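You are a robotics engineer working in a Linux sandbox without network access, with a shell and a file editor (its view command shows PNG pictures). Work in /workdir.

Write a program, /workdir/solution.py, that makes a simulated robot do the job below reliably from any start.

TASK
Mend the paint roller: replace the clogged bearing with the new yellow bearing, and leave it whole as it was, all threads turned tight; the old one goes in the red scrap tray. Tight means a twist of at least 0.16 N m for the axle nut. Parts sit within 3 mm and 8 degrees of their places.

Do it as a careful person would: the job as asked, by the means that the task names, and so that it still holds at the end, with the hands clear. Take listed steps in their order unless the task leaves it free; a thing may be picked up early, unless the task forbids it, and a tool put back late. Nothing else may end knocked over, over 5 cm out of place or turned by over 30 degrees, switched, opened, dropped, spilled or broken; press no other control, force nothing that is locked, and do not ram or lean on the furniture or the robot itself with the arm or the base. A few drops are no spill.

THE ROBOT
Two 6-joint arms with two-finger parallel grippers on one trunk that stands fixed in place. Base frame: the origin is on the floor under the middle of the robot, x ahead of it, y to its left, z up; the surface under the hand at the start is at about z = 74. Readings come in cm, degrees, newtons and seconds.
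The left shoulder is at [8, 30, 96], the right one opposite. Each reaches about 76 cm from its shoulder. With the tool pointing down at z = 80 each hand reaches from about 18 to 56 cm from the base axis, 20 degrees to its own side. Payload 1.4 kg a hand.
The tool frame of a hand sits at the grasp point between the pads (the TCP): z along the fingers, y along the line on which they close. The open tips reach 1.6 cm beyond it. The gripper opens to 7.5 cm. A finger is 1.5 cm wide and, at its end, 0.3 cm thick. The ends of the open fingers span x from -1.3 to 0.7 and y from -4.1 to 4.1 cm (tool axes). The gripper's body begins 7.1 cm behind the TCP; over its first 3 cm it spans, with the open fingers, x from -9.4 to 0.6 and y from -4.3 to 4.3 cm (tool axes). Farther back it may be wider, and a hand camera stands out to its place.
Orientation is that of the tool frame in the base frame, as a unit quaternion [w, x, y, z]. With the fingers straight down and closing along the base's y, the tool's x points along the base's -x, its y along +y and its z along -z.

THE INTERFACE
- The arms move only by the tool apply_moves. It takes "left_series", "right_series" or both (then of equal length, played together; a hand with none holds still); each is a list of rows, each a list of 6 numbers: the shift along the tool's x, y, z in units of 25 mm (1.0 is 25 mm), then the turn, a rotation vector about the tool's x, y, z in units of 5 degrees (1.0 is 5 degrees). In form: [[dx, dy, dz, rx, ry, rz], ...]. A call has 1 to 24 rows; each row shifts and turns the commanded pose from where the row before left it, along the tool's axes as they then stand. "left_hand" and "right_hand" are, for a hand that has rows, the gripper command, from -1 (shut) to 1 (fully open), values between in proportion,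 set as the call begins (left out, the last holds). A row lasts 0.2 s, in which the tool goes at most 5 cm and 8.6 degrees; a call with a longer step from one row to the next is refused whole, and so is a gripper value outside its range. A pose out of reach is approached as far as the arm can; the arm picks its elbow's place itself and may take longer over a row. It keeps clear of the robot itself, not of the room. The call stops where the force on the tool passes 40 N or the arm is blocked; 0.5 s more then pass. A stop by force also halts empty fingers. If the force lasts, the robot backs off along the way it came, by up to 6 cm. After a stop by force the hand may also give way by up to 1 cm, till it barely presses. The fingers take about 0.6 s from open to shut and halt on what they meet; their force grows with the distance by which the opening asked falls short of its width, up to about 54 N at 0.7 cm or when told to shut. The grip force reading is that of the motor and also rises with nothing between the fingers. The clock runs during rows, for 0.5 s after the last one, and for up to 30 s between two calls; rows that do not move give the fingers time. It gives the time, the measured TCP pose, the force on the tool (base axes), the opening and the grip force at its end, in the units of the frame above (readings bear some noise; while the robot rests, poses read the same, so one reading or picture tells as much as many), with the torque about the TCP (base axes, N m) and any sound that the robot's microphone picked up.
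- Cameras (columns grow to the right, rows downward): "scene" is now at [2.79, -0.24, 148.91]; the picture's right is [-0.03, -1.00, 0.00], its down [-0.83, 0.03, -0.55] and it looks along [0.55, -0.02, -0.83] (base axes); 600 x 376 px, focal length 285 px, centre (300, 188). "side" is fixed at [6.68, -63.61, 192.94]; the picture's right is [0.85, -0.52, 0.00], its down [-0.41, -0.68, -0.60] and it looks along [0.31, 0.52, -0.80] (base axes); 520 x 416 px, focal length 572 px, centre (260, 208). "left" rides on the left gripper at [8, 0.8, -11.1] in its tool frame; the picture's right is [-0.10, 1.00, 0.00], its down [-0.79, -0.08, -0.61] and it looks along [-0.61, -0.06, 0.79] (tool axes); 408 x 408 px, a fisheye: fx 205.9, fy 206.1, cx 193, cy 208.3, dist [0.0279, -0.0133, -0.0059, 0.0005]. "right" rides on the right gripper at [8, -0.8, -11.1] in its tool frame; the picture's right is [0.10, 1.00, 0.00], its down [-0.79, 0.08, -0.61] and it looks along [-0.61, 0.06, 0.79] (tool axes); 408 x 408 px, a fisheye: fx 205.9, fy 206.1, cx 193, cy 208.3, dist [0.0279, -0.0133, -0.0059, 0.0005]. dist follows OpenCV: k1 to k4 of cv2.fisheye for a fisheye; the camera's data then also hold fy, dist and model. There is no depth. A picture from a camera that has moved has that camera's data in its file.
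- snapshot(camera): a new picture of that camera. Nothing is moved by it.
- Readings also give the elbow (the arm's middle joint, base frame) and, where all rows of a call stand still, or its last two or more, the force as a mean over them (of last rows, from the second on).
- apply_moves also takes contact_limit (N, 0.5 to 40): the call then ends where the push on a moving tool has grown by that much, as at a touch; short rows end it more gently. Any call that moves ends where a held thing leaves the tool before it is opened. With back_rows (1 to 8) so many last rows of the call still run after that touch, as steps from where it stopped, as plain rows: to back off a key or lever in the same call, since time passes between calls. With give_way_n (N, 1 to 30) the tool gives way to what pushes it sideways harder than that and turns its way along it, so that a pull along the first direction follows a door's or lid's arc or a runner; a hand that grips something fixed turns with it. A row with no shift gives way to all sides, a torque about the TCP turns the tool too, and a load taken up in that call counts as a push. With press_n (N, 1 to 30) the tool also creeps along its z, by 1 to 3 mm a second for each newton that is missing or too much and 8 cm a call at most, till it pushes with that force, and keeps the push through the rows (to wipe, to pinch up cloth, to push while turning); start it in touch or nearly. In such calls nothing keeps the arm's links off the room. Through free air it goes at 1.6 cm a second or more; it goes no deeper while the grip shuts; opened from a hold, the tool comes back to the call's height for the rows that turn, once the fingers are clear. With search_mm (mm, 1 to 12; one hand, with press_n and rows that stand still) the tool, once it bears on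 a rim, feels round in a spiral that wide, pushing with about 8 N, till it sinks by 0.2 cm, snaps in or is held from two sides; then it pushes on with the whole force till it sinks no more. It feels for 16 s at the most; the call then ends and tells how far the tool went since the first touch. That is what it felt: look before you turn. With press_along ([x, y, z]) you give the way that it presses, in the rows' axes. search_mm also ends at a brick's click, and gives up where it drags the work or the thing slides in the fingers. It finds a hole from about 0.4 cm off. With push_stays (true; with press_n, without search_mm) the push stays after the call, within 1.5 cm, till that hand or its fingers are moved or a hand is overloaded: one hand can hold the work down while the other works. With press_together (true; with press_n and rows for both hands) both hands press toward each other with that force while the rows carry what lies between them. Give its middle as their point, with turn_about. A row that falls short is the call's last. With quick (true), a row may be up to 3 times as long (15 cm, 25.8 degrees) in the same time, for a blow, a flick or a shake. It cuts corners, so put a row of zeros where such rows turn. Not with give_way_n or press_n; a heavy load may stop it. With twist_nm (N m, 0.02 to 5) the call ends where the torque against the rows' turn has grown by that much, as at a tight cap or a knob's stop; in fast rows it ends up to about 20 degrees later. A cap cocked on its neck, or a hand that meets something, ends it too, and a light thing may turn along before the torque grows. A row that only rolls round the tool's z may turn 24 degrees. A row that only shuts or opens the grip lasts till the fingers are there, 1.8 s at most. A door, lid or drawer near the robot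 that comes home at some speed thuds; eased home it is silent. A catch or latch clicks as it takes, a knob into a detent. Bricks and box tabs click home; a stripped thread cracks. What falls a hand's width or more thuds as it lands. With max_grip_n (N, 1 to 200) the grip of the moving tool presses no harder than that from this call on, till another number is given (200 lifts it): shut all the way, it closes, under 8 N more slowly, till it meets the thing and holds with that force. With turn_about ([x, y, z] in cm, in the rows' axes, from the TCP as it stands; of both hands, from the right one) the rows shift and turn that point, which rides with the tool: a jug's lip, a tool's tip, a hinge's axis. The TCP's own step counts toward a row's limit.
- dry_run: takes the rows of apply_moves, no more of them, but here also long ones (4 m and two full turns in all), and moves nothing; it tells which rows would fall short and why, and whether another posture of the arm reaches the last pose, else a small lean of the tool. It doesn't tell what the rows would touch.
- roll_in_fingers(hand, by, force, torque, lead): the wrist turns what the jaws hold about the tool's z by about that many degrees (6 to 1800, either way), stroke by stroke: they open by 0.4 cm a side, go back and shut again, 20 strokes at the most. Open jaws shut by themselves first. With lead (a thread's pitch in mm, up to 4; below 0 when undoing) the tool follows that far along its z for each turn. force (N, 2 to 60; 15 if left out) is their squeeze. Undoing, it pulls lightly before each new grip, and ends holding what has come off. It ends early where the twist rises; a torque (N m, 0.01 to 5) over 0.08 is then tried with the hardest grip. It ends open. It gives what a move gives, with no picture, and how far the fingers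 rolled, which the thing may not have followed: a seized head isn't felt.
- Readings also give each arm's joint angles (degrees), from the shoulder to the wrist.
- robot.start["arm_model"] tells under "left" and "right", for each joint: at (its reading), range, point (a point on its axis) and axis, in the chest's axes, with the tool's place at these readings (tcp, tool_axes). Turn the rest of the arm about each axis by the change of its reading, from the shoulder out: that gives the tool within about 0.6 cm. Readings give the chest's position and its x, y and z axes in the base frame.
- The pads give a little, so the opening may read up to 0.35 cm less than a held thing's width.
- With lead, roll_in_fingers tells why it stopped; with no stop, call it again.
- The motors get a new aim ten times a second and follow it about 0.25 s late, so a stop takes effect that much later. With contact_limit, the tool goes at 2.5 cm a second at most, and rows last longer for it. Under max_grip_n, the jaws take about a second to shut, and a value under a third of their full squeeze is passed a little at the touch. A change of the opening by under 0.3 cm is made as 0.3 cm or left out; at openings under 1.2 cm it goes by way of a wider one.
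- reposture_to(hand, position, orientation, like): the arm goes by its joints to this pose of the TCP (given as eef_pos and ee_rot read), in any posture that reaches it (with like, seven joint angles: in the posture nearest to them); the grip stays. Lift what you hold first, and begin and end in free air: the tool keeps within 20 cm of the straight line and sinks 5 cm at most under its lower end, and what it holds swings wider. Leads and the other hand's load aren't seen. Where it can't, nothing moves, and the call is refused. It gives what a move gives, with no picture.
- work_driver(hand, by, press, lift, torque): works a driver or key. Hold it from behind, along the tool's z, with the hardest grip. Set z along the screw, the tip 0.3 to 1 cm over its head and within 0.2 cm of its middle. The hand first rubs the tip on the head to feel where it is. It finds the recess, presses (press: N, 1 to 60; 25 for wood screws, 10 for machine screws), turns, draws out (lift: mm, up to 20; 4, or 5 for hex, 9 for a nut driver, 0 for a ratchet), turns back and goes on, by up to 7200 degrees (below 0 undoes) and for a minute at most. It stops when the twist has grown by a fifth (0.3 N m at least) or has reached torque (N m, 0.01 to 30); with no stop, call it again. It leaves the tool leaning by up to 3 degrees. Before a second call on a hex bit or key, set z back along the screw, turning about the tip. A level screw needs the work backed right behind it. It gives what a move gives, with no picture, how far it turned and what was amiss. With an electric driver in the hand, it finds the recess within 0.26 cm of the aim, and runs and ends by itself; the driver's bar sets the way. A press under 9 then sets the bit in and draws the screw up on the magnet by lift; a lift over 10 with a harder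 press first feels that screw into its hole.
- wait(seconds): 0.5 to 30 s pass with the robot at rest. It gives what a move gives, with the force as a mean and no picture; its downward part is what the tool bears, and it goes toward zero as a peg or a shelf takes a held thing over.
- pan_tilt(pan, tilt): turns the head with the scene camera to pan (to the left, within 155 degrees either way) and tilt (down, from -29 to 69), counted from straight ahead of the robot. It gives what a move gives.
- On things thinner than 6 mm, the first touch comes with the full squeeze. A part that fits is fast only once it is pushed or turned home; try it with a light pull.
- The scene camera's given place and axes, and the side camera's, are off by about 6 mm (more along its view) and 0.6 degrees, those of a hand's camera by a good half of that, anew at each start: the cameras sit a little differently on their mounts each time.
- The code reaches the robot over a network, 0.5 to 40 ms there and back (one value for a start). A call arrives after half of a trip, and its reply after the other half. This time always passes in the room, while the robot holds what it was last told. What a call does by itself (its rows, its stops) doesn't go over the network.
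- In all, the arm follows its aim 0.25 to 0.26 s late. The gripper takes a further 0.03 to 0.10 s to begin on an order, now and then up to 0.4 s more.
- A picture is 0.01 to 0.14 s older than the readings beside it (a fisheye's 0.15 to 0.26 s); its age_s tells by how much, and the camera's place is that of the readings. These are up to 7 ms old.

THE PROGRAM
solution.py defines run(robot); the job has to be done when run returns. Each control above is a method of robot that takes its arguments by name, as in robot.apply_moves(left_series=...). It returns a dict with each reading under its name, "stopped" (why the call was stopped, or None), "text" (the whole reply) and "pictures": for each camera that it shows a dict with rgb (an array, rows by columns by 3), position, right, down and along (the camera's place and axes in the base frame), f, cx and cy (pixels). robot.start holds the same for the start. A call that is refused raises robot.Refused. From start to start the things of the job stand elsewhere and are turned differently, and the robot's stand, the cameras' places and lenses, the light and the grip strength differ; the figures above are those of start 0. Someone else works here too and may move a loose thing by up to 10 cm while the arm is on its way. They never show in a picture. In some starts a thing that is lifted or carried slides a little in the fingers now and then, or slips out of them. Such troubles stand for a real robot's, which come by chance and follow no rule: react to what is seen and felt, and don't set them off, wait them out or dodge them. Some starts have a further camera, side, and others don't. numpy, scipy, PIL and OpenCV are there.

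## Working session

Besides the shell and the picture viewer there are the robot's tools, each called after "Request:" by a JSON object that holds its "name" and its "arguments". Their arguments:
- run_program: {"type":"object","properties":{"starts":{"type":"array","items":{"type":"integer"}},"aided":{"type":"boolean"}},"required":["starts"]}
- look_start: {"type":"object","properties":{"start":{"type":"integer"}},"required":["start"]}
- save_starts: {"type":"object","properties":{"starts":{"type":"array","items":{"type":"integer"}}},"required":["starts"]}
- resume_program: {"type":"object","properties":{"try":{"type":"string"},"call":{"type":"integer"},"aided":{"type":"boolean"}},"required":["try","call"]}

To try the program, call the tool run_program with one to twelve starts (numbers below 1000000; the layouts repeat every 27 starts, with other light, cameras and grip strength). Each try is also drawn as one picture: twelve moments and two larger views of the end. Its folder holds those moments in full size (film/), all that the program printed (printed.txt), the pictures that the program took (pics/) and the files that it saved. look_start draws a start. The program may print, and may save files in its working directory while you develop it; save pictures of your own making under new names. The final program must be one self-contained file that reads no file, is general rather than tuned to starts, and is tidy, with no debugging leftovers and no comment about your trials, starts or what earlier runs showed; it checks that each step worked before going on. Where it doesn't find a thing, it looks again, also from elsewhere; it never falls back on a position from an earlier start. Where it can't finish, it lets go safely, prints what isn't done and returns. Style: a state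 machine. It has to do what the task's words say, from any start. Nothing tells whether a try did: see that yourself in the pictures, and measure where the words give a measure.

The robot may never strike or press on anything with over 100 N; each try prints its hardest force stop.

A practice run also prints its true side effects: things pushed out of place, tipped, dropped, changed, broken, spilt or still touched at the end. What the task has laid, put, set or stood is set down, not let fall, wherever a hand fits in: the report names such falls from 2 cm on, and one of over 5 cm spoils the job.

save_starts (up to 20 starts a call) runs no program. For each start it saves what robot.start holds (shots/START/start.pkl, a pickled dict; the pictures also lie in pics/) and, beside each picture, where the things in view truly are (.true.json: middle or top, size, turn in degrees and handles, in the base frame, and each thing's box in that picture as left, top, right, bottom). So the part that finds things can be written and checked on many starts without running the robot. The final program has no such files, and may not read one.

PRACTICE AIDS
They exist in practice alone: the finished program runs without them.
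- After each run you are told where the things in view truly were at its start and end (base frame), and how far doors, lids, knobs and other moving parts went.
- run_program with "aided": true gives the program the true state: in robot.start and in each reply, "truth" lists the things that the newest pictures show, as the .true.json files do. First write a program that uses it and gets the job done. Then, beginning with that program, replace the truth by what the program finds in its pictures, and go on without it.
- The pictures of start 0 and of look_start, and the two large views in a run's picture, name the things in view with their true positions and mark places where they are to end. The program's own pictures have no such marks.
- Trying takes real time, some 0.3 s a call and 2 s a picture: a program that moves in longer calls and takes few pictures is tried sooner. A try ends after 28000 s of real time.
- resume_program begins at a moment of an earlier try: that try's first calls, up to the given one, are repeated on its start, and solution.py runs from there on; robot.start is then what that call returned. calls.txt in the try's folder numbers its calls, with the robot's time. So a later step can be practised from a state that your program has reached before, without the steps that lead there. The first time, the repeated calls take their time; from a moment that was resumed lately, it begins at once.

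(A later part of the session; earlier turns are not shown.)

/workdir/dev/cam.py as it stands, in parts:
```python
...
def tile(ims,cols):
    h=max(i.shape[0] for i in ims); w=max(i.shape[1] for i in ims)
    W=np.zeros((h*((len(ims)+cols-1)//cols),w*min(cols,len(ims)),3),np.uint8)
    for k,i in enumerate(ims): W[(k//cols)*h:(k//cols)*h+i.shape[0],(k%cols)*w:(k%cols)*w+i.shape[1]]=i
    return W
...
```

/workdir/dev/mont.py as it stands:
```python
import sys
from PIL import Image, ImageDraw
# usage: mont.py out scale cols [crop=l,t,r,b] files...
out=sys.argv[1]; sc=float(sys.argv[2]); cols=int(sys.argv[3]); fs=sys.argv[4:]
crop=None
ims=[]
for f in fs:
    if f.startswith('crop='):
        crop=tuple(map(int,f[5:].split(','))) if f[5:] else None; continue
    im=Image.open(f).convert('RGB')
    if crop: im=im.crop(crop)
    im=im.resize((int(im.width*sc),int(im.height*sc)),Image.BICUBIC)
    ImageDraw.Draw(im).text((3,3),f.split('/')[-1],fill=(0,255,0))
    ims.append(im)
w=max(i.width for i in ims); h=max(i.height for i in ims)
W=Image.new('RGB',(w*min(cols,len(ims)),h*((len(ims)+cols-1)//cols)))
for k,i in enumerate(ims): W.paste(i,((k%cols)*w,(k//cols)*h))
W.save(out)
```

```bash
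mkdir -p /workdir/src; cd /workdir; cat > src/a_geom.py <<'E'
import cv2
import numpy as np
from scipy.ndimage import map_coordinates
from scipy.spatial.transform import Rotation

UP = np.array([0.0, 0.0, 1.0])
FINGERS_DOWN = np.diag([-1.0, 1.0, -1.0])
REAL_JOINTS = [0, 1, 3, 4, 5, 6]


# ---------------------------------------------------------------- geometry

def unit(v):
    v = np.asarray(v, float)
    return v / np.maximum(np.linalg.norm(v, axis=-1, keepdims=True), 1e-12)


def turn(vector):
    """The matrix of a rotation vector in degrees."""
    return cv2.Rodrigues(np.radians(np.asarray(vector, float)))[0]


def turn_of(matrix):
    """The rotation vector, in degrees, of a matrix."""
    return np.degrees(Rotation.from_matrix(matrix).as_rotvec())


def angle_between(a, b):
    return float(np.degrees(np.arccos(np.clip(unit(a) @ unit(b), -1, 1))))


class Pose:
    """A place p and axes R; `a @ b` chains two poses, `a(points)` maps points."""

    def __init__(self, p=(0, 0, 0), R=np.eye(3)):
        self.p, self.R = np.array(p, float), np.array(R, float)

    def __matmul__(self, other):
        return Pose(self(other.p), self.R @ other.R)

    def __call__(self, points):
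        return np.asarray(points, float) @ self.R.T + self.p

    @property
    def inv(self):
        return Pose(-self.R.T @ self.p, self.R.T)

    def shifted(self, by):
        return Pose(self.p + by, self.R)

    def nudged(self, step):
        """Shifted by step[:3] and turned about its own place by step[3:], in the outer axes."""
        return Pose(self.p + step[:3], turn(step[3:]) @ self.R)

    def step_to(self, other):
        return np.r_[other.p - self.p, turn_of(other.R @ self.R.T)]


def tool_axes(heading, lean=0.0):
    """Fingers down, the camera behind them as seen along `heading`; `lean` points them ahead."""
    return turn([0, 0, heading]) @ turn([0, -lean, 0]) @ FINGERS_DOWN


def derivative(function, size, step=1e-2):
    """The Jacobian at zero of a function of `size` numbers, along a new last axis."""
    base = function(np.zeros(size))
    return np.stack([(function(e * step) - base) / step for e in np.eye(size)], -1)


class Kinematics:
    def __init__(self, start, side):
        model = start["arm_model"][side]
        chest = Pose(start["chest position"], np.array(start["chest axes"]).T)
        self.home = np.array(model["at"])[REAL_JOINTS]
        self.limits = np.array(model["range"])[REAL_JOINTS]
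        self.points = chest(np.array(model["point"])[REAL_JOINTS])
        self.axes = unit(np.array(model["axis"])[REAL_JOINTS] @ chest.R.T)
        self.tool = chest @ Pose(model["tcp"], Rotation.from_matrix(np.array(model["tool_axes"]).T).as_matrix())

    def chain(self, q):
        """The tool's pose, and each joint's place and axis."""
        link, points, axes = Pose(), [], []
        for point, axis, angle in zip(self.points, self.axes, q - self.home):
            points.append(link(point))
            axes.append(link.R @ axis)
            R = turn(axis * angle)
            link = link @ Pose(point - R @ point, R)
        return link @ self.tool, np.array(points), np.array(axes)

    def pose(self, q):
        return self.chain(q)[0]

    def solve(self, goal, seed):
        """The joint angles nearest to `seed` for a pose, and whether they get there."""
        q = np.array(seed, float)
        for _ in range(40):
            pose, points, axes = self.chain(q)
            error = pose.step_to(goal)
            if np.abs(error).max() < 2e-3:
                return q, True
            J = np.vstack([np.radians(np.cross(axes, pose.p - points)).T, axes.T])
            step = np.linalg.solve(J.T @ J + 1e-4 * np.eye(6), J.T @ error)
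            q += step * min(1.0, 20 / np.abs(step).max())
            q[2] = max(q[2], 5.0)
        return q, False

    def margin(self, q):
        """Degrees left to the nearest joint limit or to a stretched elbow."""
        return min((q - self.limits[:, 0]).min(), (self.limits[:, 1] - q).min(), (q[2] - 20) / 2)


# ---------------------------------------------------------------- pictures

class View:
    """A picture with its lens and its camera's pose."""

    def __init__(self, picture):
        self.rgb = np.asarray(picture["rgb"], np.float32)
        axes = np.array([picture["right"], picture["down"], picture["along"]]).T
        self.pose = Pose(picture["position"], Rotation.from_matrix(axes).as_matrix())
        self.focal = np.array([picture["f"], picture.get("fy", picture["f"])])
        self.centre = np.array([picture["cx"], picture["cy"]]) - 0.5
        self.fisheye = picture["dist"] if picture.get("model") == "fisheye" else None
        self.free = np.ones(self.rgb.shape[:2], bool)

    def bend(self, angle):
        k, a = self.fisheye, angle * angle
        return 1 + a * (k[0] + a * (k[1] + a * (k[2] + a * k[3])))

    def project(self, points, pose=None):
        pose = pose or self.pose
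        X = (np.asarray(points, float) - pose.p) @ pose.R
        if self.fisheye is None:
            return X[..., :2] / np.maximum(X[..., 2:], 1e-3) * self.focal + self.centre
        r = np.hypot(X[..., 0], X[..., 1]) + 1e-12
        angle = np.minimum(np.arctan2(r, X[..., 2]), 1.5)
        return X[..., :2] * (angle * self.bend(angle) / r)[..., None] * self.focal + self.centre

    def rays(self, pixels):
        m = (np.asarray(pixels, float) - self.centre) / self.focal
        if self.fisheye is None:
            return unit(np.concatenate([m, np.ones_like(m[..., :1])], -1)) @ self.pose.R.T
        bent = np.linalg.norm(m, axis=-1, keepdims=True) + 1e-12
        angle = bent
        for _ in range(6):
            angle = bent / self.bend(angle)
        return np.concatenate([m * np.sin(angle) / bent, np.cos(angle)], -1) @ self.pose.R.T

    def on_level(self, pixels, z):
        rays = self.rays(pixels)
        return self.pose.p + rays * (z - self.pose.p[2]) / np.minimum(rays[..., 2:], -1e-3)

    def look_up(self, image, pixels, outside=0):
        i = np.round(pixels).astype(int)
        h, w = image.shape[:2]
        inside = (i[..., 0] >= 0) & (i[..., 0] < w) & (i[..., 1] >= 0) & (i[..., 1] < h)
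        values = image[np.clip(i[..., 1], 0, h - 1), np.clip(i[..., 0], 0, w - 1)]
        values[~inside] = outside
        return values

    def shows(self, pixels):
        return self.look_up(self.free, pixels, False)

    def across(self, points, tangents, outward, pose=None):
        """Pixels of edge points, and the unit directions that cross the edges outward there."""
        pixels = self.project(points, pose)
        along = self.project(points + 0.01 * tangents, pose) - pixels
        normals = unit(np.c_[along[:, 1], -along[:, 0]])
        side = ((self.project(points + 0.01 * outward, pose) - pixels) * normals).sum(1)
        return pixels, normals * np.where(side < 0, -1, 1)[:, None]


def blur(image, sigma):
    return cv2.GaussianBlur(np.asarray(image, np.float32), (0, 0), sigma)


def sample(image, pixels):
    return map_coordinates(image, [pixels[..., 1], pixels[..., 0]], order=1, mode="nearest")


def steepest_drop(image, pixels, normals, reach, least, signs=1.0):
    """How far along each normal the image falls most steeply, and where there is such an edge."""
    t = np.arange(-reach - 1, reach + 1.01, 0.25)
    line = pixels[:, None] + normals[:, None] * t[None, :, None]
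    beside = np.c_[-normals[:, 1], normals[:, 0]][:, None]
    profile = sum(sample(image, line + beside * k) for k in (-1, 0, 1)) / 3
    drop = (profile[:, :-6] - profile[:, 6:]) * np.reshape(signs, (-1, 1))
    k = np.clip(drop.argmax(1), 1, drop.shape[1] - 2)
    a, b, c = (drop[np.arange(len(k)), k + d] for d in (-1, 0, 1))
    peak = np.clip(0.5 * (a - c) / np.minimum(a - 2 * b + c, -1e-6), -1, 1)
    return t[3:-3][k] + 0.25 * peak, (b >= a) & (b >= c) & (b > least)


def robust_step(A, b, scale, prior, offset, weight):
    """Solves A x = b with outliers, under a Gaussian prior (information `prior`) on offset + x."""
    x = np.zeros(A.shape[1])
    for _ in range(8):
        w = weight / (1 + ((b - A @ x) / scale) ** 2)
        information = A.T @ (A * w[:, None])
        x = np.linalg.solve(information + prior, A.T @ (w * b) - prior @ offset)
    return x, information, b - A @ x


def line_points(a, b, count):
    a, b = np.array(a, float), np.array(b, float)
    return a + (b - a) * ((np.arange(count) + 0.5) / count)[:, None]


def behind_rod(points, eye, a, b, radius):
    """Which points a rod from a to b hides from the eye."""
    rod = line_points(a, b, 12) - eye
    distance = np.linalg.norm(points - eye, axis=1)[:, None]
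    along = (points - eye) / distance @ rod.T
    t = np.clip(along, 0, distance)
    return ((rod * rod).sum(1) - 2 * t * along + t * t).min(1) < radius ** 2
E
cat > src/b_board.py <<'E'


# ---------------------------------------------------------------- the board and the fingers in a picture
# Work frame: the origin is on the board's top under the axle, x points along the handle, z up.

BOARD = (-8.0, 26.0, -57.0, 5.0)
PLATE = (-3.48, 19.05, -3.98, 3.98)
BOARD_EDGE_Z = (-0.37, 0.0)        # the height of the outline where a side faces the camera, and where not
PLATE_EDGE_Z = (0.54, 0.8)
HANDLE = ((7.0, 0.0, 9.0), (19.0, 0.0, 9.0), 1.8)
ROLLER = ((0.0, 0.0, 4.5), (0.0, 0.0, 13.5), 3.2)

# A finger's outline in the tool frame, y counted outward from its pad.
FINGER_BACK = np.array([[-0.77, 0, 0.95], [-1.67, 0, -0.1], [-2.32, 0, -1.15], [-3.07, 0, -2.35]])
FINGER_FRONT = np.array([[0.86, 0.165, 0.75], [0.86, 0.45, -1.05], [0.86, 0.786, -2.15],
                         [0.86, 1.476, -3.75], [0.86, 2.016, -5.05]])


def board_edges(eye):
    """Points on the outlines of board and base plate, their outward normals, and +1 where wood is inside."""
    points, normals, signs = [], [], []
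    for (x0, x1, y0, y1), heights, step, sign in ((BOARD, BOARD_EDGE_Z, 0.7, 1), (PLATE, PLATE_EDGE_Z, 0.4, -1)):
        corners = np.array([(x0, y0), (x1, y0), (x1, y1), (x0, y1), (x0, y0)])
        for a, b in zip(corners[:-1], corners[1:]):
            outward = unit([b[1] - a[1], a[0] - b[0], 0])
            z = heights[0] if (eye[:2] - a) @ outward[:2] > 0 else heights[1]
            edge = line_points((*a, z), (*b, z), int(np.linalg.norm(b - a) / step))[1:-1]
            points.append(edge)
            normals.append(np.tile(outward, (len(edge), 1)))
            signs.append(np.full(len(edge), sign))
    return np.vstack(points), np.vstack(normals), np.concatenate(signs)


def board_edges_in(view, pose, rods):
    points, outward, signs = board_edges(pose.p)
    seen = view.shows(view.project(points, pose))
    for rod in rods:
        seen &= ~behind_rod(points, pose.p, *rod)
    points, outward = points[seen], outward[seen]
    return (points, signs[seen], *view.across(points, np.cross(outward, UP), outward, pose))


def woodiness(view):
    warmth = (view.rgb[..., 0] - view.rgb[..., 2]) / (view.rgb.sum(2) + 30)
    return blur(np.clip(warmth, 0.03, 0.15), 1.2)


def fit_camera(view, guess, spread, rods):
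    """Fits a camera's pose in the work frame to the board's edges, from a guess with that covariance.

    Returns the step from the guess, the information on it, and the share of the edges that agree.
    """
    warmth = blur(view.rgb[..., 0] - view.rgb[..., 2], 0.7)
    prior = np.linalg.inv(spread)
    step = np.zeros(6)
    points, signs, pixels, normals = board_edges_in(view, guess, rods)
    if len(points) < 30:
        return step, np.zeros((6, 6)), 0.0
    J = derivative(lambda d: view.project(points, guess.nudged(d)), 6)
    A = np.einsum("pi,pij->pj", normals, J)
    if np.sqrt(np.einsum("pi,ij,pj->p", A, spread, A).mean()) > 1.5:
        wood, rng = woodiness(view), np.random.default_rng(0)
        for width in (1.3, 0.4):
            trials = step + rng.multivariate_normal(np.zeros(6), spread * width ** 2, 3000)
            moved = pixels[::2] + np.einsum("pij,tj->tpi", J[::2], trials)
            contrast = view.look_up(wood, moved - 3 * normals[::2]) - view.look_up(wood, moved + 3 * normals[::2])
            step = trials[(contrast * signs[::2]).sum(1).argmax()]
    for reach, scale in ((6, 2.5), (4, 1.5), (3, 0.8), (2, 0.4), (2, 0.3)):
        points, signs, pixels, normals = board_edges_in(view, guess.nudged(step), rods)
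        offsets, found = steepest_drop(warmth, pixels, normals, reach, 12, signs)
        J = derivative(lambda d: view.project(points, guess.nudged(step + d)), 6)
        A = np.einsum("pi,pij->pj", normals, J)
        more, information, rest = robust_step(A[found], offsets[found], scale, prior, step, 3.0)
        step = step + more
    return step, information, (np.abs(rest) < 0.7).sum() / max(len(points), 30)


def fit_mount(view, given, width):
    """The camera's true pose in the tool frame, from the outline of the open fingers, and the share that agrees."""
    points, tangents, outward = [], [], []
    for side in (-1, 1):
        for outline, out in ((FINGER_BACK, -side), (FINGER_FRONT, side)):
            corners = (outline + [0, width / 2, 0]) * [1, side, 1]
            for a, b in zip(corners[:-1], corners[1:]):
                points.append(line_points(a, b, 6))
                tangents.append(np.tile(unit(b - a), (6, 1)))
                outward.append(np.tile([0.0, out, 0.0], (6, 1)))
    points, tangents, outward = np.vstack(points), np.vstack(tangents), np.vstack(outward)
    darkness = -blur(np.minimum(view.rgb.mean(2), 110), 0.7)
    step = np.zeros(6)
    for reach, scale in ((14, 4), (8, 2), (4, 1), (3, 0.5), (3, 0.5)):
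        pixels, normals = view.across(points, tangents, outward, given.nudged(step))
        offsets, found = steepest_drop(darkness, pixels, normals, reach, 12)
        A = np.einsum("pi,pij->pj", normals, derivative(lambda d: view.project(points, given.nudged(step + d)), 6))
        more, _, rest = robust_step(A[found], offsets[found], scale, np.eye(6), step, 1 / 6)
        step = step + more
    return given.nudged(step), (np.abs(rest) < 0.8).sum() / len(points)


def hand_mask(view, mount, width):
    """The pixels of a hand camera that lie in the lens's circle and are not covered by the gripper."""
    h, w = view.rgb.shape[:2]
    covered = np.zeros((h, w), np.uint8)
    for side in (-1, 1):
        finger = np.vstack([[[0.2, 0, 1.6], [0.8, 0.2, 1.6]], FINGER_FRONT, [[0.86, 2.5, -7.0], [0.86, 0, -7.0], [-6, 0, -6.0]],
                            FINGER_BACK[::-1]])
        outline = view.project((finger + [0, width / 2, 0]) * [1, side, 1], mount)
        cv2.fillConvexPoly(covered, cv2.convexHull(np.round(outline).astype(np.int32)), 1)
    rail = view.project(line_points((0.8, -7, -6.6), (0.8, 7, -6.6), 15), mount)
    body = np.vstack([rail, [[rail[-1, 0] - 40, h], [rail[0, 0] + 40, h]]])
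    cv2.fillPoly(covered, [np.round(body).astype(np.int32)], 1)
    rows, columns = np.mgrid[:h, :w]
    in_circle = np.hypot(columns - view.centre[0], rows - view.centre[1]) < 1.04 * view.focal[0]
    in_circle &= (np.minimum(rows, h - 1 - rows) > 3) & (np.minimum(columns, w - 1 - columns) > 3)
    return in_circle & (cv2.dilate(covered, np.ones((5, 5), np.uint8)) == 0)
E
cat > src/c_arm.py <<'E'


# ---------------------------------------------------------------- an arm

class Trouble(Exception):
    """A step did not work; the state machine decides how to go on."""


class Link:
    """The robot, with its newest readings."""

    def __init__(self, robot):
        self.robot, self.reply = robot, robot.start

    def call(self, name, **arguments):
        try:
            reply = getattr(self.robot, name)(**arguments)
        except self.robot.Refused as refusal:
            raise Trouble(f"{name} was refused: {refusal}")
        if "left_eef_pos" in reply:
            self.reply = reply
        return reply

    def view(self, camera):
        return View(self.call("snapshot", camera=camera)["pictures"][camera])


class Arm:
    """Moves a hand to true poses in the work frame.

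    A Kalman filter, fed by the hand camera's views of the board, learns how the readings differ from the truth.
    Its state: joint offsets, the joints' momentary play, the board's pose, the camera's mount, a momentary shift.
    """
    OFFSETS, PLAY, BOARD, MOUNT, SHIFT = slice(0, 6), slice(6, 12), slice(12, 18), slice(18, 24), slice(24, 27)
    SPREAD = np.array([1.0, 1.2, 1.5, 2.5, 3.0, 2.0] + [0.2, 0.12, 0.15, 0.25, 0.25, 0.3]
                      + [0.8, 0.8, 0.5, 0.2, 0.2, 0.8] + [0.04] * 3 + [0.25] * 3 + [0.05] * 3)
    PASSING = np.r_[6:12, 24:27]
    FRICTION = np.array([0.45, 1.2, 1.3, 0.9, 0.8, 0.6])      # degrees by which a joint may trail its command

    def __init__(self, link, side):
        self.link, self.side = link, side
        self.kinematics = Kinematics(link.robot.start, side)
        self.command = self.aim = self.read_joints()
        self.given_mounts = [self.read_pose().inv @ View(link.robot.start["pictures"][side]).pose]
        self.mount = self.given_mounts[0]
        self.board = Pose()
        self.state, self.covariance = np.zeros(27), np.diag(self.SPREAD ** 2)
        self.seen_from = self.command

    # -- readings

    def reading(self, name):
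        return self.link.reply[f"{self.side}_{name}"]

    def read_pose(self):
        w, x, y, z = self.reading("ee_rot")
        return Pose(self.reading("eef_pos"), Rotation.from_quat([x, y, z, w]).as_matrix())

    def read_joints(self):
        return self.kinematics.solve(self.read_pose(), np.array(self.reading("joint angles"))[REAL_JOINTS])[0]

    @property
    def width(self):
        return self.reading("width")

    # -- from readings to the truth and back

    def camera_at(self, q, state):
        flange = self.kinematics.pose(q + state[self.OFFSETS] + state[self.PLAY])
        tool = (self.board.nudged(state[self.BOARD]).inv @ flange).shifted(state[self.SHIFT])
        return tool @ self.mount.nudged(state[self.MOUNT])

    def tool_at(self, q):
        return self.camera_at(q, self.state) @ self.true_mount.inv

    @property
    def true_mount(self):
        return self.mount.nudged(self.state[self.MOUNT])

    @property
    def pose(self):
        return self.tool_at(self.read_joints())

    def joints_for(self, pose, seed=None):
        """The joint readings at which the tool truly has that pose, and the margin there (negative: out of reach)."""
        error = self.state[self.OFFSETS] + self.state[self.PLAY]
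        goal = self.board.nudged(self.state[self.BOARD]) @ pose.shifted(-self.state[self.SHIFT])
        q, reached = self.kinematics.solve(goal, (self.aim if seed is None else seed) + error)
        return q - error, self.kinematics.margin(q - error) if reached else -90.0

    # -- looking

    def calibrate_mount(self):
        mount, share = fit_mount(self.link.view(self.side), self.given_mounts[0], self.width)
        if share > 0.6:
            self.mount = mount
        return share > 0.6

    def look(self, rods=(ROLLER, HANDLE)):
        """Takes a picture, corrects the filter by it, and returns it with the camera's pose in the work frame."""
        view = self.link.view(self.side)
        self.given_mounts.append(self.read_pose().inv @ view.pose)
        first = self.given_mounts[0]
        given = first.nudged(np.median([first.step_to(m) for m in self.given_mounts], axis=0))
        q = self.kinematics.solve(view.pose @ given.inv, self.read_joints())[0]
        keep = np.ones(27)
        keep[self.PASSING] = 0.9 * np.exp(-np.abs(q - self.seen_from).max() / 20)
        self.seen_from = q
        self.state = self.state * keep
        self.covariance = self.covariance * np.outer(keep, keep) + np.diag((1 - keep ** 2) * self.SPREAD ** 2)
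        guess = self.camera_at(q, self.state)
        H = derivative(lambda d: guess.step_to(self.camera_at(q, self.state + d)), 27)
        spread = H @ self.covariance @ H.T
        view.free = hand_mask(view, self.true_mount, self.width)
        step, information, view.agreement = fit_camera(view, guess, spread, rods)
        if view.agreement > 0.5:
            gain = self.covariance @ H.T @ np.linalg.inv(spread)
            after = np.linalg.inv(np.linalg.inv(spread) + information)
            self.state = self.state + gain @ step
            self.covariance = self.covariance - gain @ (spread - after) @ gain.T
            rest = self.camera_at(q, self.state).step_to(guess.nudged(step))
            self.state = self.state + gain @ rest
        view.pose = self.camera_at(q, self.state)
        view.tool = view.pose @ self.true_mount.inv
        return view

    # -- moving

    def play(self, commands, rest=0, **options):
        """Sends joint-space commands as rows, then `rest` rows that stand still."""
        commands = list(commands)
        commands += [commands[-1] if commands else self.command] * rest
        for first in range(0, len(commands), 24):
            batch, rows = commands[first:first + 24], []
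            before = self.kinematics.pose(self.command)
            for q in batch:
                after = self.kinematics.pose(q)
                step = before.inv @ after
                rows.append([*(step.p / 2.5).tolist(), *(turn_of(step.R) / 5).tolist()])
                before = after
            reply = self.link.call("apply_moves", **{f"{self.side}_series": rows}, **options)
            self.command = batch[-1]
            if reply["stopped"]:
                self.command = self.aim = self.read_joints()
                raise Trouble(f"the {self.side} arm was stopped: {reply['stopped']}")

    def glide(self, q, speed=2.5, rest=1, lag=None):
        """Goes to the joint readings q, in rows of `speed` cm at the most."""
        goal = q if lag is None else q + lag
        way = self.kinematics.pose(self.command).step_to(self.kinematics.pose(goal))
        count = int(max(np.linalg.norm(way[:3]) / speed, np.abs(goal - self.command).max() / (2 * speed),
                        np.linalg.norm(way[3:]) / (2.4 * speed))) + 1
        start, self.aim = self.command, q
        self.play([start + (goal - start) * k / count for k in range(1, count + 1)], rest)

    def move(self, *poses, speed=2.5, rest=1):
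        """Goes through true poses along straight lines, leading each joint by part of its friction."""
        here, q, commands = self.tool_at(self.aim), self.aim, []
        lead = np.clip(self.command - self.read_joints(), -self.FRICTION, self.FRICTION)
        for pose in poses:
            way = here.step_to(pose)
            count = int(max(np.linalg.norm(way[:3]) / speed, np.linalg.norm(way[3:]) / min(6.0, 3 * speed))) + 1
            for k in range(1, count + 1):
                before = q
                q, margin = self.joints_for(here.nudged(way * k / count), q)
                if margin < 0:
                    raise Trouble(f"a pose is out of the {self.side} arm's reach")
                lead = np.clip(lead + 2 * (q - before), -0.6 * self.FRICTION, 0.6 * self.FRICTION)
                commands.append(q + lead)
            here = pose
        self.aim = q
        self.play(commands, rest)

    def settle(self, pose, within=0.05, tries=8):
        """Works the friction lag off until the readings put the tool at the pose; returns what is left."""
        self.aim = self.joints_for(pose)[0]
        for _ in range(tries):
            error = self.pose.step_to(pose)
            if np.linalg.norm(error[:3]) < within and np.linalg.norm(error[3:]) < 8 * within:
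                break
            q = self.read_joints()
            wanted = self.aim - q
            lead = np.clip(self.command - q + 2.0 * wanted, -1.6 * self.FRICTION, 1.6 * self.FRICTION)
            self.play([q + lead])
        return self.pose.step_to(pose)

    def set_opening(self, width, **options):
        self.play([], 3, **{f"{self.side}_hand": float(np.clip(width / 3.75 - 1, -1, 1))}, **options)
E
cat > dev/harness.py <<'E'


# ---- dev harness
import pickle, time, traceback
np.set_printoptions(precision=2, suppress=True, linewidth=220)
LOG=[]
_call=Link.call
def _logged(self,name,**k):
    r=_call(self,name,**k); LOG.append(('call',name,k,r)); return r
Link.call=_logged
_look=Arm.look
def _look2(self,*a,**k):
    v=_look(self,*a,**k); LOG.append(('look',self.side,dict(pose=(v.pose.p,v.pose.R),tool=(v.tool.p,v.tool.R),agree=v.agreement,width=self.width,state=self.state.copy(),n=ncalls()),None)); return v
Arm.look=_look2
def ncalls(): return sum(1 for x in LOG if x[0]=='call')
def true_board(start):
    T={t['name']:t for t in start['truth']}; b=T['roller work board']; R=turn([0,0,b['yaw']+90])
    return Pose(np.r_[b['centre'][:2],74.9]+R@[-9,26,0],R)
def truth(link,board,*names):
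    for x in LOG[::-1]:
        if x[0]=='call' and x[1]=='snapshot': break
    for t in x[3].get('truth',[]):
        if any(n in t['name'] for n in names) and 'centre' in t: print('      TRUE',t['name'],board.inv(t['centre']),t['size'],'yaw',t['yaw'],'tilt',t['tilt'],np.array(t['foot_top_z'])-74.9)
def show(a,tag=''):
    p=a.pose; print(f'[{ncalls()}]',tag,'p',p.p,'zaxis',p.R[:,2].round(3).tolist(),'lag',a.command-a.read_joints(),'F',a.reading('wrist_force'),'T',a.reading('ft_torque'),'w',a.width,a.reading('finger_force'))
def devsave(robot): pickle.dump({'start':robot.start,'log':LOG},open('log.pkl','wb'))
E
cat > dev/e3.py <<'E'
def run(robot):
    link=Link(robot); B=true_board(robot.start)
    try:
        a=Arm(link,'left'); a.board=B
        p=a.pose; a.move(p.shifted([-3,0,7]))
        print('mount',a.calibrate_mount(),a.given_mounts[0].step_to(a.mount))
        hd=np.degrees(np.arctan2(*(B.p[:2]-[6,30])[::-1]))
        for pos,h,l in (((-3,0,22),0,15),((-2,0,21),50,10),((-2,0,21),-50,10),((-2,0,20),-20,5),((-1,0,19),0,5)):
            P=Pose(pos,turn([0,0,hd])@turn([0,-l,0])@tool_axes(h))
            a.move(P); b=a.pose; v=a.look(); print('look',v.agreement,b.step_to(v.tool),a.state[:6],a.state[12:18])
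        for z in (18.,17.):
            P=Pose((0,0,z),tool_axes(hd)); a.move(P); show(a,'moved')
            n=ncalls(); print('settle',a.settle(P),ncalls()-n); b=a.pose; v=a.look(); print('look',v.agreement,b.step_to(v.tool))
            n=ncalls(); print('settle',a.settle(P),ncalls()-n); b=a.pose; v=a.look(); print('look',v.agreement,b.step_to(v.tool))
        a.set_opening(4.0)
        P=Pose((0,0,15.8),tool_axes(hd)); a.move(P); print('settle',a.settle(P)); v=a.look(); show(a)
        for k in range(2):
            r=link.call('roll_in_fingers',hand='left',by=-360,lead=-1.0,force=20)
            print([l for l in r['text'].split('\n') if not l.startswith(('right','chest','head'))]); a.command=a.aim=a.read_joints(); v=a.look(); show(a); truth(link,B,'nut','black')
    except Exception: traceback.print_exc()
    finally: devsave(robot)
E
cat > dev/build.sh <<'E'
#!/bin/bash
cd /workdir; cat src/*.py dev/harness.py "$@" > solution.py; python3 -m py_compile solution.py
E
chmod +x dev/build.sh; dev/build.sh dev/e3.py
```

```text
(no output)
```

Request:
{"name": "run_program", "arguments": {"starts": [10], "aided": true}}

```text
start 10: the program ran to its end; ended at 130 s after 57 calls; force stops 0; side effects: roller sleeve is still touched; roller end is still touched; picture: runs/005_start10/film.png
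truly, at the start (base frame, cm): new yellow bearing middle [43.2, 0.7, 75.7], turned 127.0 degrees; short roller sleeve middle [43.0, 23.0, 83.3], turned -90.0 degrees; black end bearing middle [43.0, 23.0, 88.3], turned -90.0 degrees; axle nut middle [43.0, 23.0, 89.7], turned -90.0 degrees; clogged bearing middle [43.0, 23.0, 78.7], turned -90.0 degrees; roller scrap top [51.0, -28.5, 75.3], turned -90.0 degrees; red scrap tray middle [51.0, -28.5, 76.0], turned -90.0 degrees; clamped roller frame middle [50.7, 23.0, 82.6], turned -90.0 degrees; roller work board middle [52.0, -3.0, 74.4], turned -90.0 degrees; wax pot middle [74.7, 32.0, 77.1], turned -90.0 degrees; green touch-up pot middle [74.7, 24.0, 77.5], turned -90.0 degrees
truly, at the end (base frame, cm): new yellow bearing middle [43.2, 0.7, 75.7], turned 127.0 degrees; short roller sleeve middle [43.0, 23.0, 83.4], turned -59.0 degrees; black end bearing middle [43.0, 23.0, 88.4], turned -64.0 degrees; axle nut middle [43.0, 23.0, 89.7], turned -90.0 degrees; clogged bearing middle [43.0, 23.0, 78.8], turned -64.0 degrees; roller scrap top [51.0, -28.5, 75.3], turned -90.0 degrees; clamped roller frame middle [50.8, 23.0, 82.6], turned -90.0 degrees; red scrap tray middle [51.0, -28.5, 76.0], turned -90.0 degrees; roller work board middle [52.0, -3.0, 74.4], turned -90.0 degrees; green touch-up pot middle [74.7, 24.0, 77.5], turned -90.0 degrees; wax pot middle [74.7, 32.0, 77.1], turned -90.0 degrees; orange touch-up pot middle [84.7, 24.0, 77.5], turned -90.0 degrees; blue touch-up pot middle [84.7, 32.0, 77.5], turned -90.0 degrees; touch-up goods board middle [84.7, 28.0, 74.4], turned -90.0 degrees
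1 -0.02  0.07  0.06 -0.03] [ 0.31 -0.24  0.07  0.51  1.13 -0.56] [-0.01  0.1  -0.03 -0.01 -0.01  0.13]
[13] moved p [-0.05 -0.01 18.  ] zaxis [0.004, 0.0, -1.0] lag [-0.33  1.09 -1.33  0.97 -0.53 -0.22] F [-4.9, 0.4, -0.7] T [0.0, -0.07, 0.02] w 7.5 0.0
settle [ 0.05  0.01  0.   -0.01  0.25  0.1 ] 0
look 0.9397590361445783 [ 0.1  -0.03 -0.   -0.07 -0.16  0.16]
settle [-0.02  0.05 -0.33  0.06  0.3   0.01] 8
look 0.937007874015748 [ 0.    0.11  0.01 -0.03  0.09  0.26]
[24] moved p [-0.06 -0.01 17.12] zaxis [-0.0, 0.001, -1.0] lag [ 0.2   0.2   0.81 -0.74  0.21 -0.1 ] F [1.7, 0.5, 0.8] T [0.0, 0.06, -0.03] w 7.5 0.1
settle [-0.1  -0.05 -0.    0.08  0.1  -0.06] 8
look 0.9456066945606695 [-0.03 -0.03 -0.03  0.03  0.02  0.04]
settle [ 0.    0.09  0.03 -0.19 -0.15 -0.16] 8
look 0.9458333333333333 [ 0.01  0.09  0.08 -0.1  -0.05  0.15]
settle [-0.01  0.04  0.07 -0.05 -0.13  0.03]
[53]  p [ 0.02 -0.16 15.71] zaxis [-0.002, 0.002, -1.0] lag [-0.1   0.12  0.71 -0.07 -0.18 -0.  ] F [4.5, -0.9, 3.3] T [0.03, 0.04, 0.01] w 4.01 0.0
['clock: 103.8', 'left_eef_pos: [43.39, 22.92, 90.64]', 'left_ee_rot: [0.01, 0.755, -0.655, 0.003]', 'left_wrist_force: [1.0, 0.1, 2.4]', 'left_mean force: [1.28, -0.02, 1.65]', 'left_ft_torque: [-0.02, 0.07, -0.04]', 'left_width: 7.47', 'left_finger_force: 0.0', 'left_joint angles: [3.7, 23.4, 0.0, 93.3, 63.8, 88.9, 101.8]', 'left_elbow: [18.41, 29.21, 120.21]', 'fingers rolled: -62.0', 'strokes: 3']
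[55]  p [ 0.15 -0.15 15.86] zaxis [-0.012, -0.001, -1.0] lag [0. 0. 0. 0. 0. 0.] F [1.0, 0.1, 2.4] T [-0.02, 0.07, -0.04] w 7.47 0.0
      TRUE black end bearing [ 0.  -0.1 13.5] [4.7, 4.7, 1.1] yaw -40.0 tilt 1 [12.9 14.1]
      TRUE axle nut [ 0.   0.  14.8] [2.7, 2.7, 1.5] yaw -90.0 tilt 0 [14.  15.5]
['clock: 129.9', 'left_eef_pos: [43.12, 23.35, 89.85]', 'left_ee_rot: [0.02, 0.839, -0.544, -0.007]', 'left_wrist_force: [0.6, -0.6, -0.7]', 'left_mean force: [0.74, -0.34, -1.35]', 'left_ft_torque: [-0.03, -0.04, -0.03]', 'left_width: 4.86', 'left_finger_force: 16.6', 'left_joint angles: [3.5, 21.9, 0.0, 97.3, 62.6, 88.4, 117.6]', 'left_elbow: [17.79, 29.3, 120.5]', 'fingers rolled: -1.0', 'strokes: 1', 'stopped: the grip shut on nothing']
[57]  p [-0.03  0.2  15.07] zaxis [-0.035, -0.01, -0.999] lag [0. 0. 0. 0. 0. 0.] F [0.6, -0.6, -0.7] T [-0.03, -0.04, -0.03] w 4.86 16.6
      TRUE black end bearing [ 0.   0.  13.5] [4.7, 4.7, 1.1] yaw -64.0 tilt 1 [12.9 14.1]
      TRUE axle nut [ 0.   0.  14.8] [2.7, 2.7, 1.5] yaw -90.0 tilt 0 [14.  15.5]
```

```bash
cd /workdir; head -c 1500 runs/005_start10/printed.txt; cat > dev/calls.py <<'E'
import sys,pickle,numpy as np
np.set_printoptions(precision=2, suppress=True, linewidth=220)
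L=pickle.load(open(sys.argv[1]+'/log.pkl','rb')); a,b=int(sys.argv[2]),int(sys.argv[3]); h=sys.argv[4] if len(sys.argv)>4 else 'left'
n=0
for x in L['log']:
    if x[0]!='call': continue
    n+=1
    if not a<=n<=b: continue
    _,name,k,r=x
    if name=='snapshot': print(n,'snap'); continue
    s=k.get(h+'_series'); 
    print(n,name[:5],(len(s),np.sum(s,0)*[2.5,2.5,2.5,5,5,5]) if s else k,r['clock'],r[h+'_eef_pos'],np.delete(r[h+'_joint angles'],2),r[h+'_wrist_force'],r[h+'_width'],r['stopped'] or '')
E
python3 dev/calls.py runs/005_start10 13 42; python3 dev/mont.py tmp/m.png 2 3 crop=80,60,320,300 $(ls runs/005_start10/pics/*left.png | tail -3)
```

```text
mount True [ 0.13  0.22 -0.42  0.16  0.2  -0.05]
look 0.9285714285714286 [-0.26  0.24  0.14  1.47  0.1  -0.54] [ 0.22 -0.13 -0.05  0.59  1.28 -0.58] [ 0.08  0.11 -0.07 -0.01  0.    0.06]
look 0.9752475247524752 [ 0.04 -0.14 -0.01 -0.06 -0.01 -0.26] [ 0.37 -0.21 -0.02  0.69  1.29 -0.43] [-0.01  0.09 -0.05 -0.01 -0.    0.18]
look 0.9663461538461539 [ 0.09  0.1  -0.08 -0.24  0.01  0.44] [ 0.28 -0.23  0.04  0.57  1.12 -0.5 ] [-0.    0.09 -0.02 -0.02 -0.    0.11]
look 0.9709090909090909 [ 0.03 -0.09  0.03 -0.03 -0.05 -0.44] [ 0.29 -0.24  0.07  0.53  1.12 -0.57] [-0.01  0.1  -0.03 -0.01 -0.    0.11]
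look 0.933852140077821 [-0.07 -0.01 -0.02  0.07  0.06 -0.03] [ 0.31 -0.24  0.07  0.51  1.13 -0.56] [-0.01  0.1  -0.03 -0.01 -0.01  0.13]
[13] moved p [-0.05 -0.01 18.  ] zaxis [0.004, 0.0, -1.0] lag [-0.33  1.09 -1.33  0.97 -0.53 -0.22] F [-4.9, 0.4, -0.7] T [0.0, -0.07, 0.02] w 7.5 0.0
settle [ 0.05  0.01  0.   -0.01  0.25  0.1 ] 0
look 0.9397590361445783 [ 0.1  -0.03 -0.   -0.07 -0.16  0.16]
settle [-0.02  0.05 -0.33  0.06  0.3   0.01] 8
look 0.937007874015748 [ 0.    0.11  0.01 -0.03  0.09  0.26]
[24] moved p [-0.06 -0.01 17.12] zaxis [-0.0, 0.001, -1.0] lag [ 0.2   0.2   0.81 -0.74  0.21 -0.1 ] F [1.7, 0.5, 0.8] T [0.0, 0.06, -0.03] w 7.5 0.1
settle [-0.1  -0.05 -0.    0.08  0.1  -0.06] 8
look 0.9456066945606695 [-0.03 -0.03 -0.03  0.03  0.02  0.04]
settle [ 0.    0.09  0.03 -0.19 -0.15 -0.16] 8
look 0.9458333333333333 [ 0.01  0.09  0.08 -0.1  -0.05  0.15]
settle [-0.01  0.04  0.07 13 apply (2, array([-0.46,  0.27,  1.06, -0.05,  5.97,  0.43])) 14.7 [43.14, 22.92, 92.71] [10.2 34.1 72.2 73.2 88.9  0.7] [-4.9, 0.4, -0.7] 7.5 
14 snap
15 apply (1, array([-0.09,  0.08,  0.07,  0.02,  0.34, -0.02])) 15.5 [43.27, 22.98, 92.73] [10.  34.6 71.4 73.7 88.7  0.6] [-6.0, 1.4, -0.6] 7.5 
16 apply (1, array([ 0.34, -0.08, -0.03, -0.25,  0.41,  0.45])) 16.2 [43.19, 22.99, 92.8] [10.1 34.6 71.3 74.  88.8  0.4] [2.4, -1.6, 0.5] 7.5 
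17 apply (1, array([ 0.18, -0.07,  0.11, -0.29, -0.05, -0.02])) 16.9 [43.03, 22.92, 92.65] [10.3 34.6 71.6 74.  88.9  0.5] [0.3, 0.9, 0.4] 7.5 
18 apply (1, array([-0.1 ,  0.11, -0.19,  0.11, -0.79, -0.47])) 17.7 [43.07, 22.96, 92.67] [10.1 34.6 71.6 73.9 88.8  0.6] [3.2, 0.5, 1.1] 7.5 
19 apply (1, array([-0.04,  0.02, -0.15, -0.1 , -0.53,  0.23])) 18.4 [42.98, 23.02, 92.45] [10.1 34.5 72.2 73.6 88.8  0.6] [4.6, -1.2, 0.9] 7.5 
20 apply (1, array([-0.24, -0.07, -0.59, -0.12, -0.76,  0.23])) 19.1 [42.91, 23.01, 92.53] [10.2 34.4 72.2 73.7 88.8  0.4] [-0.9, 0.2, -2.5] 7.5 
21 apply (1, array([-0.37, -0.03, -0.44, -0.14, -0.99, -0.24])) 19.8 [43.34, 22.9, 93.06] [10.2 34.1 71.2 73.7 88.9  0.4] [4.5, -1.0, -0.1] 7.5 
22 apply (1, array([ 0.52,  0.06,  0.61,  0.09,  1.75, -0.26])) 20.6 [43.11, 22.92, 93.08] [10.3 34.1 71.2 74.3 88.9  0.7] [3.2, 0.1, 0.8] 7.5 
23 snap
24 apply (2, array([ 0.1 , -0.24,  1.76, -0.15,  0.53,  0.52])) 21.5 [43.03, 22.85, 91.91] [10.4 34.2 73.8 71.7 89.   0.7] [1.7, 0.5, 0.8] 7.5 
25 apply (1, array([-0.12,  0.05,  0.25,  0.09, -0.03,  0.34])) 22.3 [43.05, 22.85, 91.87] [10.4 34.3 73.8 71.6 89.   0.6] [-0.3, 0.2, 1.7] 7.5 
26 apply (1, array([-0.08,  0.04,  0.17,  0.11,  0.2 ,  0.11])) 23.0 [43.13, 22.89, 91.7] [10.3 34.5 73.8 71.4 88.8  0.4] [-0.2, 0.8, 1.6] 7.5 
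27 apply (1, array([ 0.06, -0.07, -0.17, -0.35,  0.24, -0.12])) 23.7 [43.09, 22.81, 91.61] [10.5 34.7 73.8 71.5 89.   0.4] [-5.7, 1.5, -1.2] 7.5 
28 apply (1, array([ 0.01,  0.1 , -0.35,  0.05, -0.49, -0.35])) 24.4 [43.07, 22.87, 91.68] [10.4 34.6 73.8 71.6 89.   0.4] [1.9, 0.8, -0.5] 7.5 
29 apply (1, array([-0.05, -0.01, -0.21,  0.07, -0.26, -0.35])) 25.1 [43.07, 22.91, 91.66] [10.4 34.6 73.7 71.6 89.   0.6] [-4.4, 0.6, -1.2] 7.5 
30 apply (1, array([-0.06, -0.09, -0.25,  0.05, -0.48,  0.34])) 25.9 [43.09, 22.87, 91.69] [10.4 34.6 73.7 71.6 89.   0.6] [0.3, 0.9, -0.4] 7.5 
31 apply (1, array([-0.01, -0.02, -0.19,  0.07, -0.26, -0.12])) 26.6 [43.18, 22.81, 91.76] [10.4 34.6 73.6 71.5 89.   0.6] [2.6, 0.1, -0.8] 7.5 
32 apply (1, array([ 0.19,  0.07, -0.05,  0.11,  0.2 ,  0.11])) 27.3 [43.19, 22.91, 91.79] [10.3 34.5 73.6 71.6 89.   0.6] [6.9, -1.7, -0.3] 7.5 
33 snap
34 apply (1, array([ 0.15, -0.07, -0.03, -0.09,  0.12,  0.1 ])) 28.1 [42.97, 22.87, 91.75] [10.4 34.2 74.2 71.5 89.   0.6] [10.0, -1.5, 0.9] 7.5 
35 apply (1, array([-0.27,  0.08, -0.11,  0.09, -0.35,  0.11])) 28.8 [43.0, 22.87, 91.8] [10.4 34.3 73.9 71.7 89.   0.5] [-1.4, 0.6, -1.8] 7.5 
36 apply (1, array([-0.21,  0.07, -0.01,  0.09, -0.35, -0.12])) 29.6 [43.16, 22.89, 91.94] [10.3 34.3 73.6 71.6 89.   0.6] [5.5, -0.9, -0.5] 7.5 
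37 apply (1, array([ 0.1 , -0.02,  0.27,  0.18,  0.56,  0.33])) 30.4 [43.16, 22.83, 91.88] [10.4 34.3 73.7 71.6 89.   0.5] [1.6, 0.0, -0.1] 7.5 
38 apply (1, array([ 0.12,  0.1 ,  0.15, -0.05,  0.58, -0.13])) 31.1 [43.16, 22.98, 91.85] [10.2 34.4 73.7 71.6 88.9  0.3] [-0.4, 0.8, 0.8] 7.5 
39 apply (1, array([ 0.06, -0.2 ,  0.1 , -0.07,  0.35, -0.13])) 31.8 [43.04, 22.84, 91.93] [10.4 34.3 73.6 71.9 88.9  0.4] [-1.6, -0.3, -0.2] 7.5 
40 apply (1, array([-0.12,  0.12,  0.25, -0.11, -0.11, -0.35])) 32.7 [43.14, 22.99, 91.9] [10.2 34.4 73.5 71.8 88.9  0.3] [1.1, 0.6, 0.7] 7.5 
41 apply (1, array([ 0.02, -0.21,  0.2 , -0.1 ,  0.12, -0.12])) 33.4 [43.11, 22.8, 91.77] [10.5 34.6 73.5 71.8 89.1  0.9] [-2.0, 1.2, 0.6] 7.5 
42 snap
```

View /workdir/tmp/m.png

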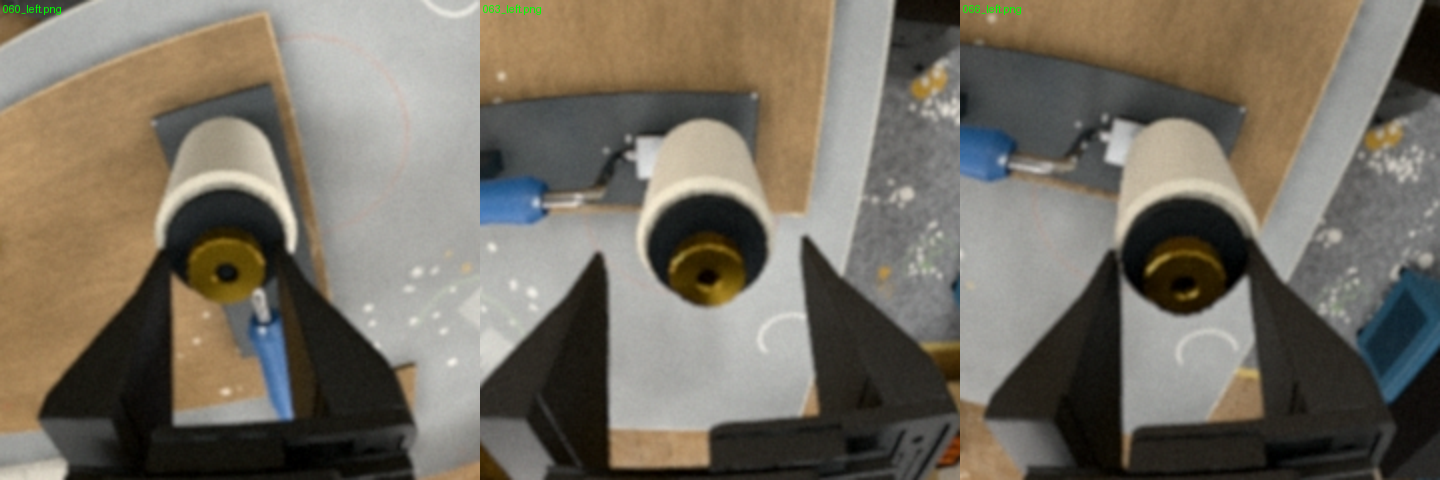

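```bash
cd /workdir; cat > dev/e4.py <<'E'
def run(robot):
    link=Link(robot); B=true_board(robot.start)
    try:
        a=Arm(link,'left'); a.board=B
        p=a.pose; a.move(p.shifted([-3,0,7]))
        hd=np.degrees(np.arctan2(*(B.p[:2]-[6,30])[::-1]))
        P=Pose((-1,0,20),tool_axes(hd,5)); a.move(P); q0=a.aim.copy()
        F=np.array([0.4,1.1,1.2,0.7,0.7,0.5])
        np.set_printoptions(precision=2, suppress=True, linewidth=220,sign=' ')
        print('ramp')
        for s in list(np.arange(0,2.01,.25))+list(np.arange(1.75,-2.01,-.25)):
            a.play([q0+s*F]); print(f'{s:5.2f}',a.read_joints()-q0,a.command-a.read_joints())
        print('creep')
        for k in range(3): link.call('wait',seconds=2); print(a.read_joints()-q0)
        print('ilc')
        for sg in (np.array([1,1,1,-1,1,1]),-np.array([1,1,1,-1,1,1])):
            lead=sg*F*.8
            for k in range(5):
                back=q0-sg*(F+1.0)
                a.play([back,back]+[back+(q0+lead-back)*t for t in (.5,.8,1)],1); e=a.read_joints()-q0
                print(e,a.kinematics.pose(q0).step_to(a.read_pose())[:3],lead); lead=lead-e
            a.play([q0],2); print('relax',a.read_joints()-q0); link.call('wait',seconds=3); print('     ',a.read_joints()-q0)
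        print('dither')
        for hold in (1,2):
          for k in range(3):
            sg=np.random.default_rng(k).choice([-1,1],6); n=22//hold
            a.play([q0+sg*3*F]*2)
            a.play([q0+sg*F*(-1)**i*(2.2-1.7*i/n) for i in range(1,n+1) for _ in range(hold)]+[q0],1); print(hold,a.read_joints()-q0,a.kinematics.pose(q0).step_to(a.read_pose())[:3])
    except Exception: traceback.print_exc()
    finally: devsave(robot)
E
dev/build.sh dev/e4.py
```

```text
(no output)
```

Request:
{"name": "run_program", "arguments": {"starts": [10], "aided": true}}

```text
start 10: the program ran to its end; ended at 56 s after 46 calls; force stops 0; side effects: none; picture: runs/006_start10/film.png
truly, at the start (base frame, cm): new yellow bearing middle [43.2, 0.7, 75.7], turned 127.0 degrees; short roller sleeve middle [43.0, 23.0, 83.3], turned -90.0 degrees; black end bearing middle [43.0, 23.0, 88.3], turned -90.0 degrees; axle nut middle [43.0, 23.0, 89.7], turned -90.0 degrees; clogged bearing middle [43.0, 23.0, 78.7], turned -90.0 degrees; roller scrap top [51.0, -28.5, 75.3], turned -90.0 degrees; red scrap tray middle [51.0, -28.5, 76.0], turned -90.0 degrees; clamped roller frame middle [50.7, 23.0, 82.6], turned -90.0 degrees; roller work board middle [52.0, -3.0, 74.4], turned -90.0 degrees; wax pot middle [74.7, 32.0, 77.1], turned -90.0 degrees; green touch-up pot middle [74.7, 24.0, 77.5], turned -90.0 degrees
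truly, at the end (base frame, cm): new yellow bearing middle [43.2, 0.7, 75.7], turned 127.0 degrees; short roller sleeve middle [43.0, 23.0, 83.3], turned -90.0 degrees; black end bearing middle [43.0, 23.0, 88.3], turned -90.0 degrees; axle nut middle [43.0, 23.0, 89.7], turned -90.0 degrees; clogged bearing middle [43.0, 23.0, 78.7], turned -90.0 degrees; roller scrap top [51.0, -28.5, 75.3], turned -90.0 degrees; red scrap tray middle [51.0, -28.5, 76.0], turned -90.0 degrees; clamped roller frame middle [50.7, 23.0, 82.6], turned -90.0 degrees; roller work board middle [52.0, -3.0, 74.4], turned -90.0 degrees; green touch-up pot middle [74.7, 24.0, 77.5], turned -90.0 degrees; wax pot middle [74.7, 32.0, 77.1], turned -90.0 degrees
0.38 -0.34 -0.47]
creep
[-0.62 -1.04 -2.16 -0.99 -1.06 -0.54]
[-0.62 -1.14 -2.07 -1.1  -1.05 -0.54]
[-0.64 -1.11 -2.15 -1.04 -1.05 -0.55]
ilc
[ 0.3   0.57  0.04  0.04  0.3   0.1 ] [-0.07 -0.1  -0.36] [ 0.32  0.88  0.96 -0.56  0.56  0.4 ]
[ 0.   -0.58  0.66 -0.14  0.02  0.04] [-0.21  0.04  0.08] [ 0.02  0.31  0.92 -0.6   0.26  0.3 ]
[-0.33 -0.13  0.39 -0.25 -0.36 -0.05] [-0.04  0.12 -0.09] [ 0.01  0.89  0.26 -0.46  0.24  0.27]
[-0.15  0.42 -0.88  0.52 -0.01 -0.11] [ 0.17  0.07  0.12] [ 0.34  1.01 -0.13 -0.21  0.59  0.32]
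[ 0.31  0.09 -0.16  0.25  0.12  0.11] [-0.07 -0.16  0.02] [ 0.49  0.59  0.75 -0.73  0.6   0.43]
relax [ 0.1   0.02 -0.13  0.29  0.11  0.02]
      [ 0.1   0.05 -0.17  0.3   0.11  0.01]
[-0.18  0.53 -0.64  0.14 -0.23  0.1 ] [ 0.21 -0.   -0.06] [-0.32 -0.88 -0.96  0.56 -0.56 -0.4 ]
[ 0.   -0.13 -0.07  0.15  0.24 -0.09] [-0.02  0.08  0.11] [-0.14 -1.41 -0.32  0.42 -0.33 -0.5 ]
[ 0.12 -0.08 -0.26  0.39  0.02  0.27] [-0.07 -0.08  0.17] [-0.15 -1.28 -0.26  0.27 -0.57 -0.41]
[ 0.02  0.33  0.5  -0.79 -0.11 -0.06] [ 0.1  -0.06 -0.43] [-0.27 -1.2   0.   -0.12 -0.59 -0.67]
[ 0.2  -0.28  0.05  0.07  0.27  0.11] [-0.06 -0.05  0.15] [-0.28 -1.53 -0.49  0.66 -0.48 -0.62]
relax [ 0.25 -0.14  0.01 -0.02  0.27  0.15]
      [ 0.23 -0.17  0.07 -0.06  0.27  0.14]
dither
Traceback (most recent call last):
  File "solution.py", line 347, in call
    reply = getattr(self.robot, name)(**arguments)
Refused: row 1 steps farther than a row can; nothing moved

During handling of the above exception, another exception occurred:

Traceback (most recent call last):
  File "solution.py", line 572, in run
    a.play([q0+sg*F*(-1)**i*(2.2-1.7*i/n) for i in range(1,n+1) for _ in range(hold)]+[q0],1); print(hold,a.read_joints()-q0,a.kinematics.pose(q0).step_to(a.read_pose())[:3])
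    ~~~~~~^^^^^^^^^^^^^^^^^^^^^^^^^^^^^^^^^^^^^^^^^^^^^^^^^^^^^^^^^^^^^^^^^^^^^^^^^^^^^^^^^^^
  File "solution.py", line 471, in play
    reply = self.link.call("apply_moves", **{f"{self.side}_series": rows}, **options)
  File "solution.py", line 527, in _logged
    r=_call(self,name,**k); LOG.append(('call',name,k,r)); return r
  File "solution.py", line 349, in call
    raise Trouble(f"{name} was refused: {refusal}")
<run_path>.Trouble: apply_moves was refused: row 1 steps farther than a row can; nothing moved
```

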